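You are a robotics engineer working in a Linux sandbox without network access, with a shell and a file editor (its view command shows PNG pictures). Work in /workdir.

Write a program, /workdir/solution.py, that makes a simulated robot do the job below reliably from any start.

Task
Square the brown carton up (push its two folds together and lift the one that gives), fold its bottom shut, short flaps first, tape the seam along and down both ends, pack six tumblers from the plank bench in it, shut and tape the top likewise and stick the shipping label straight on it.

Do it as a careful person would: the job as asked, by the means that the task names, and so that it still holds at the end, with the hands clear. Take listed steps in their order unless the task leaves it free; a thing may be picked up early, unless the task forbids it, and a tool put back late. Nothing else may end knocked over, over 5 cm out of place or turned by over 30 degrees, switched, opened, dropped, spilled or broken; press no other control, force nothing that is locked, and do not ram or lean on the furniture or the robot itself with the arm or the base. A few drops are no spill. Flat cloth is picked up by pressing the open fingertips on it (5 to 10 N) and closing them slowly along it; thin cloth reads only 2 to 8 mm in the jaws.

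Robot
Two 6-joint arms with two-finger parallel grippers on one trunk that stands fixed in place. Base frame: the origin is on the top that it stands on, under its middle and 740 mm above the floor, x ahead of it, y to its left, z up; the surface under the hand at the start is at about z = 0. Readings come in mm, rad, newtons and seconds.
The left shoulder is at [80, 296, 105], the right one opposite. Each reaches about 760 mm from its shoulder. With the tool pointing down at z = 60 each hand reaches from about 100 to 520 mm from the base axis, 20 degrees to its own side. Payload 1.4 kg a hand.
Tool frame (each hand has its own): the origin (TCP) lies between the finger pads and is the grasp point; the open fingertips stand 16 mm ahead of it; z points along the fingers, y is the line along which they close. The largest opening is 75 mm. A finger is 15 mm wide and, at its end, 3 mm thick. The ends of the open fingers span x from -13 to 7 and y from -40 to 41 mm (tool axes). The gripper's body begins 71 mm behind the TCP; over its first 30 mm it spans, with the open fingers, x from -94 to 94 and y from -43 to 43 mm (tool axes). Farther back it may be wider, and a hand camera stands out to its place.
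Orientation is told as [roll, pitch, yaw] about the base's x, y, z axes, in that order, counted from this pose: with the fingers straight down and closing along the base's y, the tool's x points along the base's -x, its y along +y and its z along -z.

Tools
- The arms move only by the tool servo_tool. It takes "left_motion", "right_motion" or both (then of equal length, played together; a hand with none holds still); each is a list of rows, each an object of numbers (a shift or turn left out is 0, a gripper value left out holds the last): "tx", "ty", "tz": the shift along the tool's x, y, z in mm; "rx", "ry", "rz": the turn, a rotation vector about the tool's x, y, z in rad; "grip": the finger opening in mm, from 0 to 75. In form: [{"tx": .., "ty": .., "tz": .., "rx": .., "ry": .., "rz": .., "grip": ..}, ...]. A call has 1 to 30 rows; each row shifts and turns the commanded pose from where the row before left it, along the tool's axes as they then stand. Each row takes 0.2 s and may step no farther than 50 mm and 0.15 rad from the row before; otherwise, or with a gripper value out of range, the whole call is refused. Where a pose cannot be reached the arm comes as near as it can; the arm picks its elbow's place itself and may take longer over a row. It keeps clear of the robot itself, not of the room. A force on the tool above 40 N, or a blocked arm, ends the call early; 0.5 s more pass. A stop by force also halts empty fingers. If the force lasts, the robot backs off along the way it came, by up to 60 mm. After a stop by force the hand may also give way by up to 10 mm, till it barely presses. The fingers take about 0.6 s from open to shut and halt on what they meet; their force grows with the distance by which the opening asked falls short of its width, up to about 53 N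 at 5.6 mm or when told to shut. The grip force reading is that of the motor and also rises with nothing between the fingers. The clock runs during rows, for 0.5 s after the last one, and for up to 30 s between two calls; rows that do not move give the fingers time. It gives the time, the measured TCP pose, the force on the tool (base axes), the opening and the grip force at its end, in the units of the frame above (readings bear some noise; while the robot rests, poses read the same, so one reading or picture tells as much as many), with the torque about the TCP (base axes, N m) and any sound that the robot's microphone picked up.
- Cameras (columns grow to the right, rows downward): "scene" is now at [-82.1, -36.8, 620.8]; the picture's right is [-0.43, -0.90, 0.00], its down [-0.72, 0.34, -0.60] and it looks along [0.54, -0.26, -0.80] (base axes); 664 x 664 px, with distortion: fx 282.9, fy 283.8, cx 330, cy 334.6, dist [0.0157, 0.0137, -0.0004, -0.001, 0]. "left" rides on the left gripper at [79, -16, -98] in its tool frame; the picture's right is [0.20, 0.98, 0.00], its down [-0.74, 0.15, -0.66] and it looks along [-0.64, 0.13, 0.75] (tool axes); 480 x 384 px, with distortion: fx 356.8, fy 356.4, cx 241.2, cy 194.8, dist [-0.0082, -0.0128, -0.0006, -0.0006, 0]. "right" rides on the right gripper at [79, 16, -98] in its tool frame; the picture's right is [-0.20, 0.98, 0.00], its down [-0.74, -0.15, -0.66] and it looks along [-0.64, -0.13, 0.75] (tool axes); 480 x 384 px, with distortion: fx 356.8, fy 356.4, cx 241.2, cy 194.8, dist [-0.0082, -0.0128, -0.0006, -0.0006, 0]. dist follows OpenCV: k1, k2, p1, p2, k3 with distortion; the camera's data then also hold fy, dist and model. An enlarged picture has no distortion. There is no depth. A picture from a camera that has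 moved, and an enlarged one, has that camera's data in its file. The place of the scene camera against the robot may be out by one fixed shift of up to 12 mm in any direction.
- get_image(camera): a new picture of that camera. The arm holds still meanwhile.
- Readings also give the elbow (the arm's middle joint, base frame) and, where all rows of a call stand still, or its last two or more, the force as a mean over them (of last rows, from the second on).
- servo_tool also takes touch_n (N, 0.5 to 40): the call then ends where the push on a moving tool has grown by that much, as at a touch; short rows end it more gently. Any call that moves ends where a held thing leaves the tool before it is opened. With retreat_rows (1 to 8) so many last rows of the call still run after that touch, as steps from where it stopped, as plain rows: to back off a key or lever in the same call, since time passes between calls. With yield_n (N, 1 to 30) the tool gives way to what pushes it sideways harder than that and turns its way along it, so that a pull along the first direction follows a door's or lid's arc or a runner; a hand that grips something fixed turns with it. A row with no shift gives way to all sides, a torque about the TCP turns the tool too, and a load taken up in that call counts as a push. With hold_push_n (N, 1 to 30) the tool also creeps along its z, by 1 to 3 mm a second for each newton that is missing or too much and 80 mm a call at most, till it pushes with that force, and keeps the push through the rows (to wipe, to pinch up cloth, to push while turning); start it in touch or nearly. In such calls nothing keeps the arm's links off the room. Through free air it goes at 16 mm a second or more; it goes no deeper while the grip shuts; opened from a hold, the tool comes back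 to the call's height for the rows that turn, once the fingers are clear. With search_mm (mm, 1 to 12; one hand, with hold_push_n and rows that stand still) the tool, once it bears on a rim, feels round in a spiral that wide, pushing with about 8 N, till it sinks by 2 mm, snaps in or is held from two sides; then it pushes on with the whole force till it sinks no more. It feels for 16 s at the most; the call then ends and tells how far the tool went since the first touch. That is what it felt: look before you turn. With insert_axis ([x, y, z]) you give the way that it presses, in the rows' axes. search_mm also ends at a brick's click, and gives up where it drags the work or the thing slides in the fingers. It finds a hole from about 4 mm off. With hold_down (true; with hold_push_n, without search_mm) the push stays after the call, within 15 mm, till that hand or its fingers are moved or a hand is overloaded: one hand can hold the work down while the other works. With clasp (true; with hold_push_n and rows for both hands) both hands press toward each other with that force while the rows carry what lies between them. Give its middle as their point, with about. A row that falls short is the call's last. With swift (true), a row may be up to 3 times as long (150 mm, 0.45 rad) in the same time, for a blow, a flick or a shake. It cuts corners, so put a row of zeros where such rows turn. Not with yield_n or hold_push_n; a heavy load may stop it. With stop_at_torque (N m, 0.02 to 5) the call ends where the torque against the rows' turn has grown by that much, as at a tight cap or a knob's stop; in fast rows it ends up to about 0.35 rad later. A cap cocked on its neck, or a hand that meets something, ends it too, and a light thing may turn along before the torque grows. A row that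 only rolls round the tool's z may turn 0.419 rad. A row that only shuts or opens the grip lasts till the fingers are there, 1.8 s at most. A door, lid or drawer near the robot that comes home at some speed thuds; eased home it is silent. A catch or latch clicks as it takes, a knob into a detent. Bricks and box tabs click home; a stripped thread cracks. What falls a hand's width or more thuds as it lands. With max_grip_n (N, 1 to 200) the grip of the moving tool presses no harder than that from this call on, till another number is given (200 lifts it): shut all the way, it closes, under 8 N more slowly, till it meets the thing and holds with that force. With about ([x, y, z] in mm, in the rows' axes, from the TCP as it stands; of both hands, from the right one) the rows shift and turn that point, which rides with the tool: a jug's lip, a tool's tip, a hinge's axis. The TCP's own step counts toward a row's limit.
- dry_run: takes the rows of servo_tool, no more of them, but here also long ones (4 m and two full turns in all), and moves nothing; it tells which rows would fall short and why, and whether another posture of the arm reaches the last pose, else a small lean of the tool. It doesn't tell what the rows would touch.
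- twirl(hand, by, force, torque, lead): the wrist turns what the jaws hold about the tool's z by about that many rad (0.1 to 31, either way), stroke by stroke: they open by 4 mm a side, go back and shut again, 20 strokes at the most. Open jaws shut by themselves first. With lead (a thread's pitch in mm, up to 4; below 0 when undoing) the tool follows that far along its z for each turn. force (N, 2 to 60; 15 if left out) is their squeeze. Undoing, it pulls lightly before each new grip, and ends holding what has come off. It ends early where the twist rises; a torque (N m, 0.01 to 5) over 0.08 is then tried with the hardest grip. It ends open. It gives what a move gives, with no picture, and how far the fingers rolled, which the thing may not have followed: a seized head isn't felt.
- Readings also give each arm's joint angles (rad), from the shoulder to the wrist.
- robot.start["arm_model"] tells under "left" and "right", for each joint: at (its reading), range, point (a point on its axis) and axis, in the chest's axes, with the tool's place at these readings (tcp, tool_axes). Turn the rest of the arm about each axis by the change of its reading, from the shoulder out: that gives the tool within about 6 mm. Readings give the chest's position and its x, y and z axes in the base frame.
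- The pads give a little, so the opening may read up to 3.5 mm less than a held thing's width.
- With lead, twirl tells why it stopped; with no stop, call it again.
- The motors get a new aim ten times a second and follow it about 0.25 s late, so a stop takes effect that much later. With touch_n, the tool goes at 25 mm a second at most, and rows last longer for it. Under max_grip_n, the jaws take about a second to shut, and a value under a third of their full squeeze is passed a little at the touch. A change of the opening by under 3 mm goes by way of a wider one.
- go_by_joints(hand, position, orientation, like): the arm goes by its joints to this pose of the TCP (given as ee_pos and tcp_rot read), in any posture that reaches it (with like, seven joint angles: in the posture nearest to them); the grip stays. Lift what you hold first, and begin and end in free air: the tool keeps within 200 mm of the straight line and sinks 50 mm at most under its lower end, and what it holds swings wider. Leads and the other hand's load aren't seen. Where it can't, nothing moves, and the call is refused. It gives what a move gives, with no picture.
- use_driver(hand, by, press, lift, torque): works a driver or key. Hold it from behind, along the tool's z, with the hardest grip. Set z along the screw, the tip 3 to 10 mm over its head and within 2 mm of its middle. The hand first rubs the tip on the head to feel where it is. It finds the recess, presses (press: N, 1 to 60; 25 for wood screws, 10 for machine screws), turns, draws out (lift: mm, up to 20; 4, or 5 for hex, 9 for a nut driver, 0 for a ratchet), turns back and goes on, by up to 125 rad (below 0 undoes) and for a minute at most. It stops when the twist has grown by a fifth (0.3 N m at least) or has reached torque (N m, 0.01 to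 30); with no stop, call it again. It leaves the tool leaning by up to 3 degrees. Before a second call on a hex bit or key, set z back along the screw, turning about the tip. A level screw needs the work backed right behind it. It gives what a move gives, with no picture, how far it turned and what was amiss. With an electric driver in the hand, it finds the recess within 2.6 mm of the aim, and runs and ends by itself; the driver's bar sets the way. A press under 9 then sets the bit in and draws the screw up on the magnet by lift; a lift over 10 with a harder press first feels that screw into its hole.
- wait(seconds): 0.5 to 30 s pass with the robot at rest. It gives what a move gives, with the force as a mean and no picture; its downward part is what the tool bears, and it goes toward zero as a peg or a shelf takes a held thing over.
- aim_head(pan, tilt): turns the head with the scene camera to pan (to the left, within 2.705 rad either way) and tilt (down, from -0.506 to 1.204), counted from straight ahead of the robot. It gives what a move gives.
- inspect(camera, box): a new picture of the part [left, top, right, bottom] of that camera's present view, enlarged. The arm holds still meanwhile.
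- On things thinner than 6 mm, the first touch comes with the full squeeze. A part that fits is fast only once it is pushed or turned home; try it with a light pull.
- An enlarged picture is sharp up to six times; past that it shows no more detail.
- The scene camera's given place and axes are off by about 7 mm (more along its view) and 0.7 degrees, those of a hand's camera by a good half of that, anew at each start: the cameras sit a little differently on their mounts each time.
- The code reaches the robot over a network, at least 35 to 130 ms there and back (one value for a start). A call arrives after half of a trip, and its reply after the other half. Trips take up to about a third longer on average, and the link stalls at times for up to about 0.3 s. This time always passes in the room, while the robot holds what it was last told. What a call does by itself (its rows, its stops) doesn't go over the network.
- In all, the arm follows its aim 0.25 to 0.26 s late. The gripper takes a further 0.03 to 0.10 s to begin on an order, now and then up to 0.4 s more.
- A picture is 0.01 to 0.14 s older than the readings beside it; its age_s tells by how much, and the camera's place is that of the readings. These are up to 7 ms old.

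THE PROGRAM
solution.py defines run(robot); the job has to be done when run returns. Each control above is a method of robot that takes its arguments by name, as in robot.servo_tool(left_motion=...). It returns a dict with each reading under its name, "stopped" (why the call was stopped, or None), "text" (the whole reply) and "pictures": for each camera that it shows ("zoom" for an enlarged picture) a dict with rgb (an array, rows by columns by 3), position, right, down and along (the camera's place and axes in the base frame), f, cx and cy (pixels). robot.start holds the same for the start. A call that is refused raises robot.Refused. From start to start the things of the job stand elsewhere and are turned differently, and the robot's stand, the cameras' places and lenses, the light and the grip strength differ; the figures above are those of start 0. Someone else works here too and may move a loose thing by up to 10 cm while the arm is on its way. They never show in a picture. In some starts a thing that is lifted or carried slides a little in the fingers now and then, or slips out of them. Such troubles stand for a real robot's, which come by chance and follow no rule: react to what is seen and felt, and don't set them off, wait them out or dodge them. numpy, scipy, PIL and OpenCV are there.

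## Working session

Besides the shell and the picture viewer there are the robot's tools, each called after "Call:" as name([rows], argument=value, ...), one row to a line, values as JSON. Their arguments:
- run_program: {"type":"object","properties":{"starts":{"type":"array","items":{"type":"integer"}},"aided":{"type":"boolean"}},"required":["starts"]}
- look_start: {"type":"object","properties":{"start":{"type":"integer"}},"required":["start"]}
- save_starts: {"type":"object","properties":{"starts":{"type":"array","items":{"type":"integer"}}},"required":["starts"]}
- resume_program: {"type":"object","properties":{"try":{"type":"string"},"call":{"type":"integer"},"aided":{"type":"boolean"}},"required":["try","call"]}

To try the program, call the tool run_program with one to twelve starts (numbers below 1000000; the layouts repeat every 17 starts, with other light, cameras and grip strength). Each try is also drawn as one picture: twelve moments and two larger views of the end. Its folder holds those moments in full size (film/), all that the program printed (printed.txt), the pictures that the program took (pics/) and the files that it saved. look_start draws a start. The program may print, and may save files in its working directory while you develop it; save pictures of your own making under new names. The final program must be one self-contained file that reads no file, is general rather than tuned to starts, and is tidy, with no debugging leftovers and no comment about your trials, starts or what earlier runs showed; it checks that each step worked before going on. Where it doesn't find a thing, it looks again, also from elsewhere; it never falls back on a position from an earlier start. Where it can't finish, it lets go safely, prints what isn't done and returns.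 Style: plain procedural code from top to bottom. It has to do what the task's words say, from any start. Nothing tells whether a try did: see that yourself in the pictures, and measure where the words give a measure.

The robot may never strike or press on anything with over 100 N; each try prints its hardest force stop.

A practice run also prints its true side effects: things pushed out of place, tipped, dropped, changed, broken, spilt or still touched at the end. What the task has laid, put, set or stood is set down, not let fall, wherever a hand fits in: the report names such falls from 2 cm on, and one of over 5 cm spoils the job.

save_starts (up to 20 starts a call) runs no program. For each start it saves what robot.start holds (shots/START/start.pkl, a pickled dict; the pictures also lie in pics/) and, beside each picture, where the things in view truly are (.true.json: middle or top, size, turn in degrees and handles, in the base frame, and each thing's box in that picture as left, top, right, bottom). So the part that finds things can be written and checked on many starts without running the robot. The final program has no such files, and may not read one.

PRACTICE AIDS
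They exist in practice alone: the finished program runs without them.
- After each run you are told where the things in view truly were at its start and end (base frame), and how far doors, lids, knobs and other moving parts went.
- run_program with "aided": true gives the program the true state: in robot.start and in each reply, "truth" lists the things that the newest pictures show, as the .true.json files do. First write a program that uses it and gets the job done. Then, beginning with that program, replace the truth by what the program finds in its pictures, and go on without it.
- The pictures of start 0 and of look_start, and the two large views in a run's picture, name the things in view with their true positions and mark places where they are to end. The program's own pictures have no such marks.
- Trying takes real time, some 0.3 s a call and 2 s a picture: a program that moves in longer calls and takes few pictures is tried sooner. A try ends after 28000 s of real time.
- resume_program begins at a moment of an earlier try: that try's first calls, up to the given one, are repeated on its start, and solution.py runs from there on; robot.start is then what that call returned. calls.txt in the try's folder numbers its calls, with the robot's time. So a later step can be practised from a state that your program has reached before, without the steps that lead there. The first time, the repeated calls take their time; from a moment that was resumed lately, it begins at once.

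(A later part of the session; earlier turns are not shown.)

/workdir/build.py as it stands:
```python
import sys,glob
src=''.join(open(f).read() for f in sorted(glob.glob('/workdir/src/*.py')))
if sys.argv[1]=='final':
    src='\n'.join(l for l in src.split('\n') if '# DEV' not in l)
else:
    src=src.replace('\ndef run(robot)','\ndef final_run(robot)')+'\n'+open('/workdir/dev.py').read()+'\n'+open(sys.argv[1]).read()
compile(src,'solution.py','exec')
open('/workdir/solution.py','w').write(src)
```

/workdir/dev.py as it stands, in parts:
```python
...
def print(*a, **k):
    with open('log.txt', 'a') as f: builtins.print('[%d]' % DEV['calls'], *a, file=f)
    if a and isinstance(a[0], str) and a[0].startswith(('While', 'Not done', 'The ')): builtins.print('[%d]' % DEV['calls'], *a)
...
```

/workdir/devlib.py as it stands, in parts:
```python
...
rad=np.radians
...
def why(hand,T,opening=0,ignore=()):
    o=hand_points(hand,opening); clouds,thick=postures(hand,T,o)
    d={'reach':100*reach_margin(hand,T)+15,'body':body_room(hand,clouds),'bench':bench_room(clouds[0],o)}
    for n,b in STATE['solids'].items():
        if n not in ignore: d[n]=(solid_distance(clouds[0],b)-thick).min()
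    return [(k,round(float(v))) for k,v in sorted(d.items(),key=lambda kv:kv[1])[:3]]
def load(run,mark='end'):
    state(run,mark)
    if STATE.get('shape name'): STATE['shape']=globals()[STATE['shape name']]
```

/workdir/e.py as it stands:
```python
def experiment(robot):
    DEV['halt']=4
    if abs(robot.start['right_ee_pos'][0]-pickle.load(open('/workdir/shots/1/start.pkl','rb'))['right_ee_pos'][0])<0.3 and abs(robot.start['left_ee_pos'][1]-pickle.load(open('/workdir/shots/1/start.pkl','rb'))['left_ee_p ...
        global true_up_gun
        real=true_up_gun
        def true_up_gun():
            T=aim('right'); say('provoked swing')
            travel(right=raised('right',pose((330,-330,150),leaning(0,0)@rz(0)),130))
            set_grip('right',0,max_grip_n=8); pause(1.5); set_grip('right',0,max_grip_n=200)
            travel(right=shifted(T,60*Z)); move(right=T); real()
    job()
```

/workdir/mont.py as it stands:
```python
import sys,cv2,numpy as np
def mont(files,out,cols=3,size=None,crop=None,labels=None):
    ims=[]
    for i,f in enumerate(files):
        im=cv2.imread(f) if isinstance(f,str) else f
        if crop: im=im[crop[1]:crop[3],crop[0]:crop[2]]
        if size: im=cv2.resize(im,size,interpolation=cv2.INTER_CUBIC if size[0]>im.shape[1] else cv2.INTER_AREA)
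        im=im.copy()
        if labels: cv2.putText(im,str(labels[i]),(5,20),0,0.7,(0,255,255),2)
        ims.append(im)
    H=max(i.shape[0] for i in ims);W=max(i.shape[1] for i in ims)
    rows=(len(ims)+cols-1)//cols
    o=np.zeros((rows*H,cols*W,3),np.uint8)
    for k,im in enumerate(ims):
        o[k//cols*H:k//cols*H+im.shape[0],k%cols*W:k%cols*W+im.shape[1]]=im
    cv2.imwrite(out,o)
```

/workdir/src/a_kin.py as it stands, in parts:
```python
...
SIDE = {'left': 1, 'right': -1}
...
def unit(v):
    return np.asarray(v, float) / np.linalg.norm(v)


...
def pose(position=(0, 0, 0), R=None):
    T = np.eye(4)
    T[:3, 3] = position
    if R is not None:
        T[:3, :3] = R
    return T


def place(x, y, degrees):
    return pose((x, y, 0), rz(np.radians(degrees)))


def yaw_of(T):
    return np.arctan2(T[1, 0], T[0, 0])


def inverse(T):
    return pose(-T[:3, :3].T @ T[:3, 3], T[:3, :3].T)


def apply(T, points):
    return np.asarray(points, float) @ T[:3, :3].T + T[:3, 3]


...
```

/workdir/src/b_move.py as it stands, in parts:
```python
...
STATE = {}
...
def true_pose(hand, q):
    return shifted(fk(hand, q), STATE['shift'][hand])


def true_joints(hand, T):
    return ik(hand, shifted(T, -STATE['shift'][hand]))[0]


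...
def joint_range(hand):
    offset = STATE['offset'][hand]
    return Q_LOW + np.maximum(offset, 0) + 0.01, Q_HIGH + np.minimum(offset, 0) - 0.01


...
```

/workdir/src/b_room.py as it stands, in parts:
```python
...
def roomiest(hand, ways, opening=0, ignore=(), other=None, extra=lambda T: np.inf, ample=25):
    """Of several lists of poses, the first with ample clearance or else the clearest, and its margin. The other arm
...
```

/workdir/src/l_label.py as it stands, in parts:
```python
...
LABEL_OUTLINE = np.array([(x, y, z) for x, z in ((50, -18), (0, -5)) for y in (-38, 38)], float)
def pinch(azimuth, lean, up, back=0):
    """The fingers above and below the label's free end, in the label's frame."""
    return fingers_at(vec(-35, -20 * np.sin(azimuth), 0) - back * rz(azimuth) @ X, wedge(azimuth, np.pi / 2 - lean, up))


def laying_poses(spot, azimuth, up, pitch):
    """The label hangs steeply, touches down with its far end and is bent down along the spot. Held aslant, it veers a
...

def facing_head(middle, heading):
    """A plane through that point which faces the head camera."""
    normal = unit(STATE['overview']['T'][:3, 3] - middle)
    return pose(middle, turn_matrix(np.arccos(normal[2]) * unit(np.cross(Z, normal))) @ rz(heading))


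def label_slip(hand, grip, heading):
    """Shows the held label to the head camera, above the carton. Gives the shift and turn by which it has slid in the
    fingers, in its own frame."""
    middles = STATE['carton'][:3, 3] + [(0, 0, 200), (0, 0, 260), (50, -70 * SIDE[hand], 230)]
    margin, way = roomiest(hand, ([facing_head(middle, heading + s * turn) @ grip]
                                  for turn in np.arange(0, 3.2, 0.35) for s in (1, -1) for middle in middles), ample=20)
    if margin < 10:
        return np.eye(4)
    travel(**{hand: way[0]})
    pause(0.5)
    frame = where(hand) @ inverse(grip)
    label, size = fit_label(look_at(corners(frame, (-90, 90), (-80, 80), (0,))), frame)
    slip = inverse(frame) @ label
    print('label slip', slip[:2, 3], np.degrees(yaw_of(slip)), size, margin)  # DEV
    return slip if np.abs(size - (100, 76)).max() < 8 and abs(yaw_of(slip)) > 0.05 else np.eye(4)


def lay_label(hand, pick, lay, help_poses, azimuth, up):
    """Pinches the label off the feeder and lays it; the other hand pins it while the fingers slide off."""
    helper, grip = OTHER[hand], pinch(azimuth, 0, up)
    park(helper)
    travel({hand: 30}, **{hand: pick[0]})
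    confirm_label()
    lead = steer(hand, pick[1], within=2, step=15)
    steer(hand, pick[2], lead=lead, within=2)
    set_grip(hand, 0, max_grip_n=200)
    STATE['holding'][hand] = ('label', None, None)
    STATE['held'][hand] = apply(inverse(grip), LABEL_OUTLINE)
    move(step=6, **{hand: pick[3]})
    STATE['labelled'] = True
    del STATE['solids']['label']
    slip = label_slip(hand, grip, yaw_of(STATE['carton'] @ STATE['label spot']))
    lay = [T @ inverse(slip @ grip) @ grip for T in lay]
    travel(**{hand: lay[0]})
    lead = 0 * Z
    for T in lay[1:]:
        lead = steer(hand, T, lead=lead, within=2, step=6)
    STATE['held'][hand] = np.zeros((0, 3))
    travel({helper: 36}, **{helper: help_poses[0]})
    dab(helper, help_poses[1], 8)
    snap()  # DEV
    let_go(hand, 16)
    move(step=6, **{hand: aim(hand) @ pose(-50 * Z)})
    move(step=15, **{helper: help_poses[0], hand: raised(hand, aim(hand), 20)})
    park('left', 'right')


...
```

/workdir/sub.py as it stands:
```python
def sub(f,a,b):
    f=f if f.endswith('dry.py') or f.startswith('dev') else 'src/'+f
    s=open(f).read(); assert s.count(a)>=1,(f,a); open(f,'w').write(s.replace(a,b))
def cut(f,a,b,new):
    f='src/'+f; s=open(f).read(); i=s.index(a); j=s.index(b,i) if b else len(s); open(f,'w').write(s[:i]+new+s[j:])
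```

```bash
cd /workdir; python3 - <<'EOF'
from sub import sub, cut
cut('l_label.py','def facing_head','    if margin < 10:','''def showing_poses(hand, grip, near):
    """Poses above the carton, like the one given, in which the held label faces the head camera."""
    def miss(q, middle):
        label = true_pose(hand, q) @ inverse(grip)
        return np.r_[label[:3, 2] - unit(STATE['overview']['T'][:3, 3] - label[:3, 3]), (label[:3, 3] - middle) / 250, (q - like) / 30]

    low, high = np.add(joint_range(hand), [[0.1], [-0.1]])
    like = np.clip(true_joints(hand, near), low + 1e-3, high - 1e-3)
    for middle in STATE['carton'][:3, 3] + [(0, 0, 200), (30, 0, 250), (50, -70 * SIDE[hand], 230), (0, -70 * SIDE[hand], 300)]:
        fit = least_squares(miss, like, bounds=(low, high), args=(middle,))
        if np.linalg.norm(fit.fun[:3]) < 0.3:
            yield [true_pose(hand, fit.x)]


def label_slip(hand, grip, near):
    """Shows the held label to the head camera. Gives the shift and turn by which it has slid in the fingers."""
    margin, way = roomiest(hand, showing_poses(hand, grip, near), ample=20)
''')
sub('l_label.py',"yaw_of(STATE['carton'] @ STATE['label spot']))","lay[0])")
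EOF
cat > t3.py <<'EOF'
from devlib import *
load('099_start53','end')
for hand,az,up,turn in (('right',25,-1,0),('left',-75,1,0),('right',50,1,0),('right',-50,1,180),('left',-50,1,0),('left',25,-1,180),('left',-25,1,0)):
  grip=pinch(rad(az),0,up); STATE['held'][hand]=apply(inverse(grip),LABEL_OUTLINE)
  near=laying_poses(STATE['carton']@place(0,-26,turn)@pose(97*Z),rad(az),up,1.0)[0]
  for (T,) in showing_poses(hand,grip,near):
    L=T@inverse(grip)
    print(hand,az,up,L[:3,3].round(),round(np.degrees(np.arccos(L[:3,2]@unit(STATE['overview']['T'][:3,3]-L[:3,3])))),why(hand,T),round(roomiest(hand,[[T]])[0]),(true_joints(hand,T)-true_joints(hand,near)).round(1))
EOF
python3 t3.py | tr -d "',"
```

```text
right 25 -1 [156. -38. 217.] 12 [(body 8) (reach 26) (gun 33)] 8 [ 0.6 -1.   1.  -0.9  0.3 -1.3]
right 25 -1 [ 168. -102.  259.] 4 [(reach -50) (body 16) (gun 111)] -95 [-1.7 -0.5  0.6  1.2 -1.7  2.5]
right 25 -1 [230.  33. 233.] 7 [(reach 26) (carton 26) (body 85)] 25 [-0.7  0.3  1.  -2.4 -1.3 -1.3]
right 25 -1 [185.  39. 295.] 8 [(reach 26) (carton 78) (body 88)] 25 [-0.5 -0.1  1.  -2.1 -1.2 -1.3]
left -75 1 [160. -27. 209.] 11 [(reach 26) (body 32) (carton 84)] 25 [ 0.1 -0.5  0.5 -0.1 -0.3 -1.4]
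left -75 1 [216. -54. 246.] 13 [(reach 26) (carton 49) (body 81)] 25 [-0.6  0.3  0.5 -1.2 -1.2 -1.4]
left -75 1 [ 222. -105.  231.] 12 [(carton 24) (reach 26) (body 71)] 24 [-0.4  0.5  0.4 -1.3 -1.  -1.4]
left -75 1 [ 179. -116.  289.] 11 [(reach 26) (body 32) (carton 63)] 25 [-0.3  0.4  0.3 -1.2 -0.9 -1.4]
right 50 1 [186. -36. 200.] 0 [(body 23) (reach 35) (carton 82)] 23 [-0.1  0.1  0.3 -0.9 -0.6 -1.1]
right 50 1 [216. -36. 250.] 0 [(reach 36) (body 56) (gun 121)] 25 [-0.1  0.1  0.1 -0.9 -0.6 -1.1]
right 50 1 [236.  34. 230.] 0 [(reach 33) (carton 87) (body 112)] 25 [ 0.1  0.6 -0.1 -1.  -0.6 -1.2]
right 50 1 [186.  34. 300.] 0 [(reach 44) (body 117) (carton 127)] 25 [ 0.2  0.3 -0.1 -1.  -0.5 -1. ]
right -50 1 [186. -36. 200.] 0 [(reach 26) (body 50) (carton 114)] 25 [-0.1  0.   0.2 -0.3 -0.3  0.4]
right -50 1 [216. -36. 250.] 0 [(reach 26) (body 66) (gun 123)] 25 [-0.2 -0.  -0.  -0.3 -0.3  0.5]
right -50 1 [236.  34. 230.] 0 [(reach 28) (body 95) (gun 126)] 25 [ 0.   0.3 -0.3 -0.3 -0.3  0.5]
right -50 1 [186.  34. 300.] 0 [(reach 26) (body 80) (carton 126)] 25 [ 0.1  0.2 -0.4 -0.3 -0.3  0.7]
left -50 1 [160. -28. 210.] 11 [(reach 26) (body 31) (carton 88)] 25 [-0.1 -0.8  1.  -0.7 -0.7 -1.6]
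left -50 1 [216. -51. 247.] 12 [(reach 26) (carton 54) (body 81)] 25 [-0.7 -0.1  1.  -1.7 -1.5 -1.6]
left -50 1 [ 223. -105.  232.] 11 [(reach 26) (carton 28) (body 84)] 25 [-0.6  0.2  0.8 -1.9 -1.4 -1.6]
left -50 1 [ 180. -115.  290.] 11 [(reach 26) (body 43) (carton 67)] 25 [-0.4  0.1  0.8 -1.8 -1.2 -1.6]
left 25 -1 [186. -36. 200.] 0 [(reach 26) (body 74) (carton 113)] 25 [-0.3 -0.1  0.3 -0.  -0.5 -0.3]
left 25 -1 [216. -36. 250.] 0 [(reach 26) (body 79) (carton 166)] 25 [-0.4 -0.1  0.2 -0.  -0.5 -0.2]
left 25 -1 [ 236. -106.  230.] 0 [(reach 39) (body 103) (carton 137)] 25 [-0.3  0.2 -0.  -0.1 -0.6 -0.2]
left 25 -1 [ 186. -106.  300.] 0 [(reach 37) (body 88) (carton 203)] 25 [-0.2  0.  -0.2 -0.1 -0.6  0. ]
left -25 1 [161. -30. 210.] 11 [(reach 26) (body 34) (carton 87)] 25 [-0.2 -1.3  1.6 -1.4 -0.9 -1.9]
left -25 1 [216. -49. 246.] 12 [(reach 26) (carton 55) (body 80)] 25 [-0.7 -0.6  1.6 -2.4 -1.5 -1.9]
left -25 1 [ 224. -106.  232.] 11 [(reach 26) (carton 31) (body 92)] 25 [-0.6 -0.2  1.4 -2.5 -1.5 -1.9]
left -25 1 [ 180. -115.  291.] 10 [(reach 26) (body 48) (carton 72)] 25 [-0.5 -0.4  1.4 -2.5 -1.3 -1.9]
```

```bash
cd /workdir; pkill -f "xargs -P2"; pkill -f dry.py; HIDE='^(   |relocate|drag|gun|flap|confirm|tape|carry|clasp|palm|route|long|turn|berth|slide|==)' ./dd 203 206; python3 build.py e.py;  rm -f /tmp/mc/*; (./mc $(for k in 2 3 4; do for n in 00 01 02 03 04 06 07 09 10 12 14 16; do echo $k$n; done; done) > /dev/null 2>&1 &)
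```

```text
##### 203
label plan 11 [187.12 -50.25] 11 left -75.0 1
label slip [0. 0.] -0.0 [100.  76.] 20
label [ -0. -26.] 0.0 [100.  76.]
##### 206
label plan 14 [182.53 -31.8 ] 13 right 25.0 -1
label slip [0. 0.] 0.0 [100.  76.] 20
label [ -0. -26.] -0.0 [100.  76.]
```

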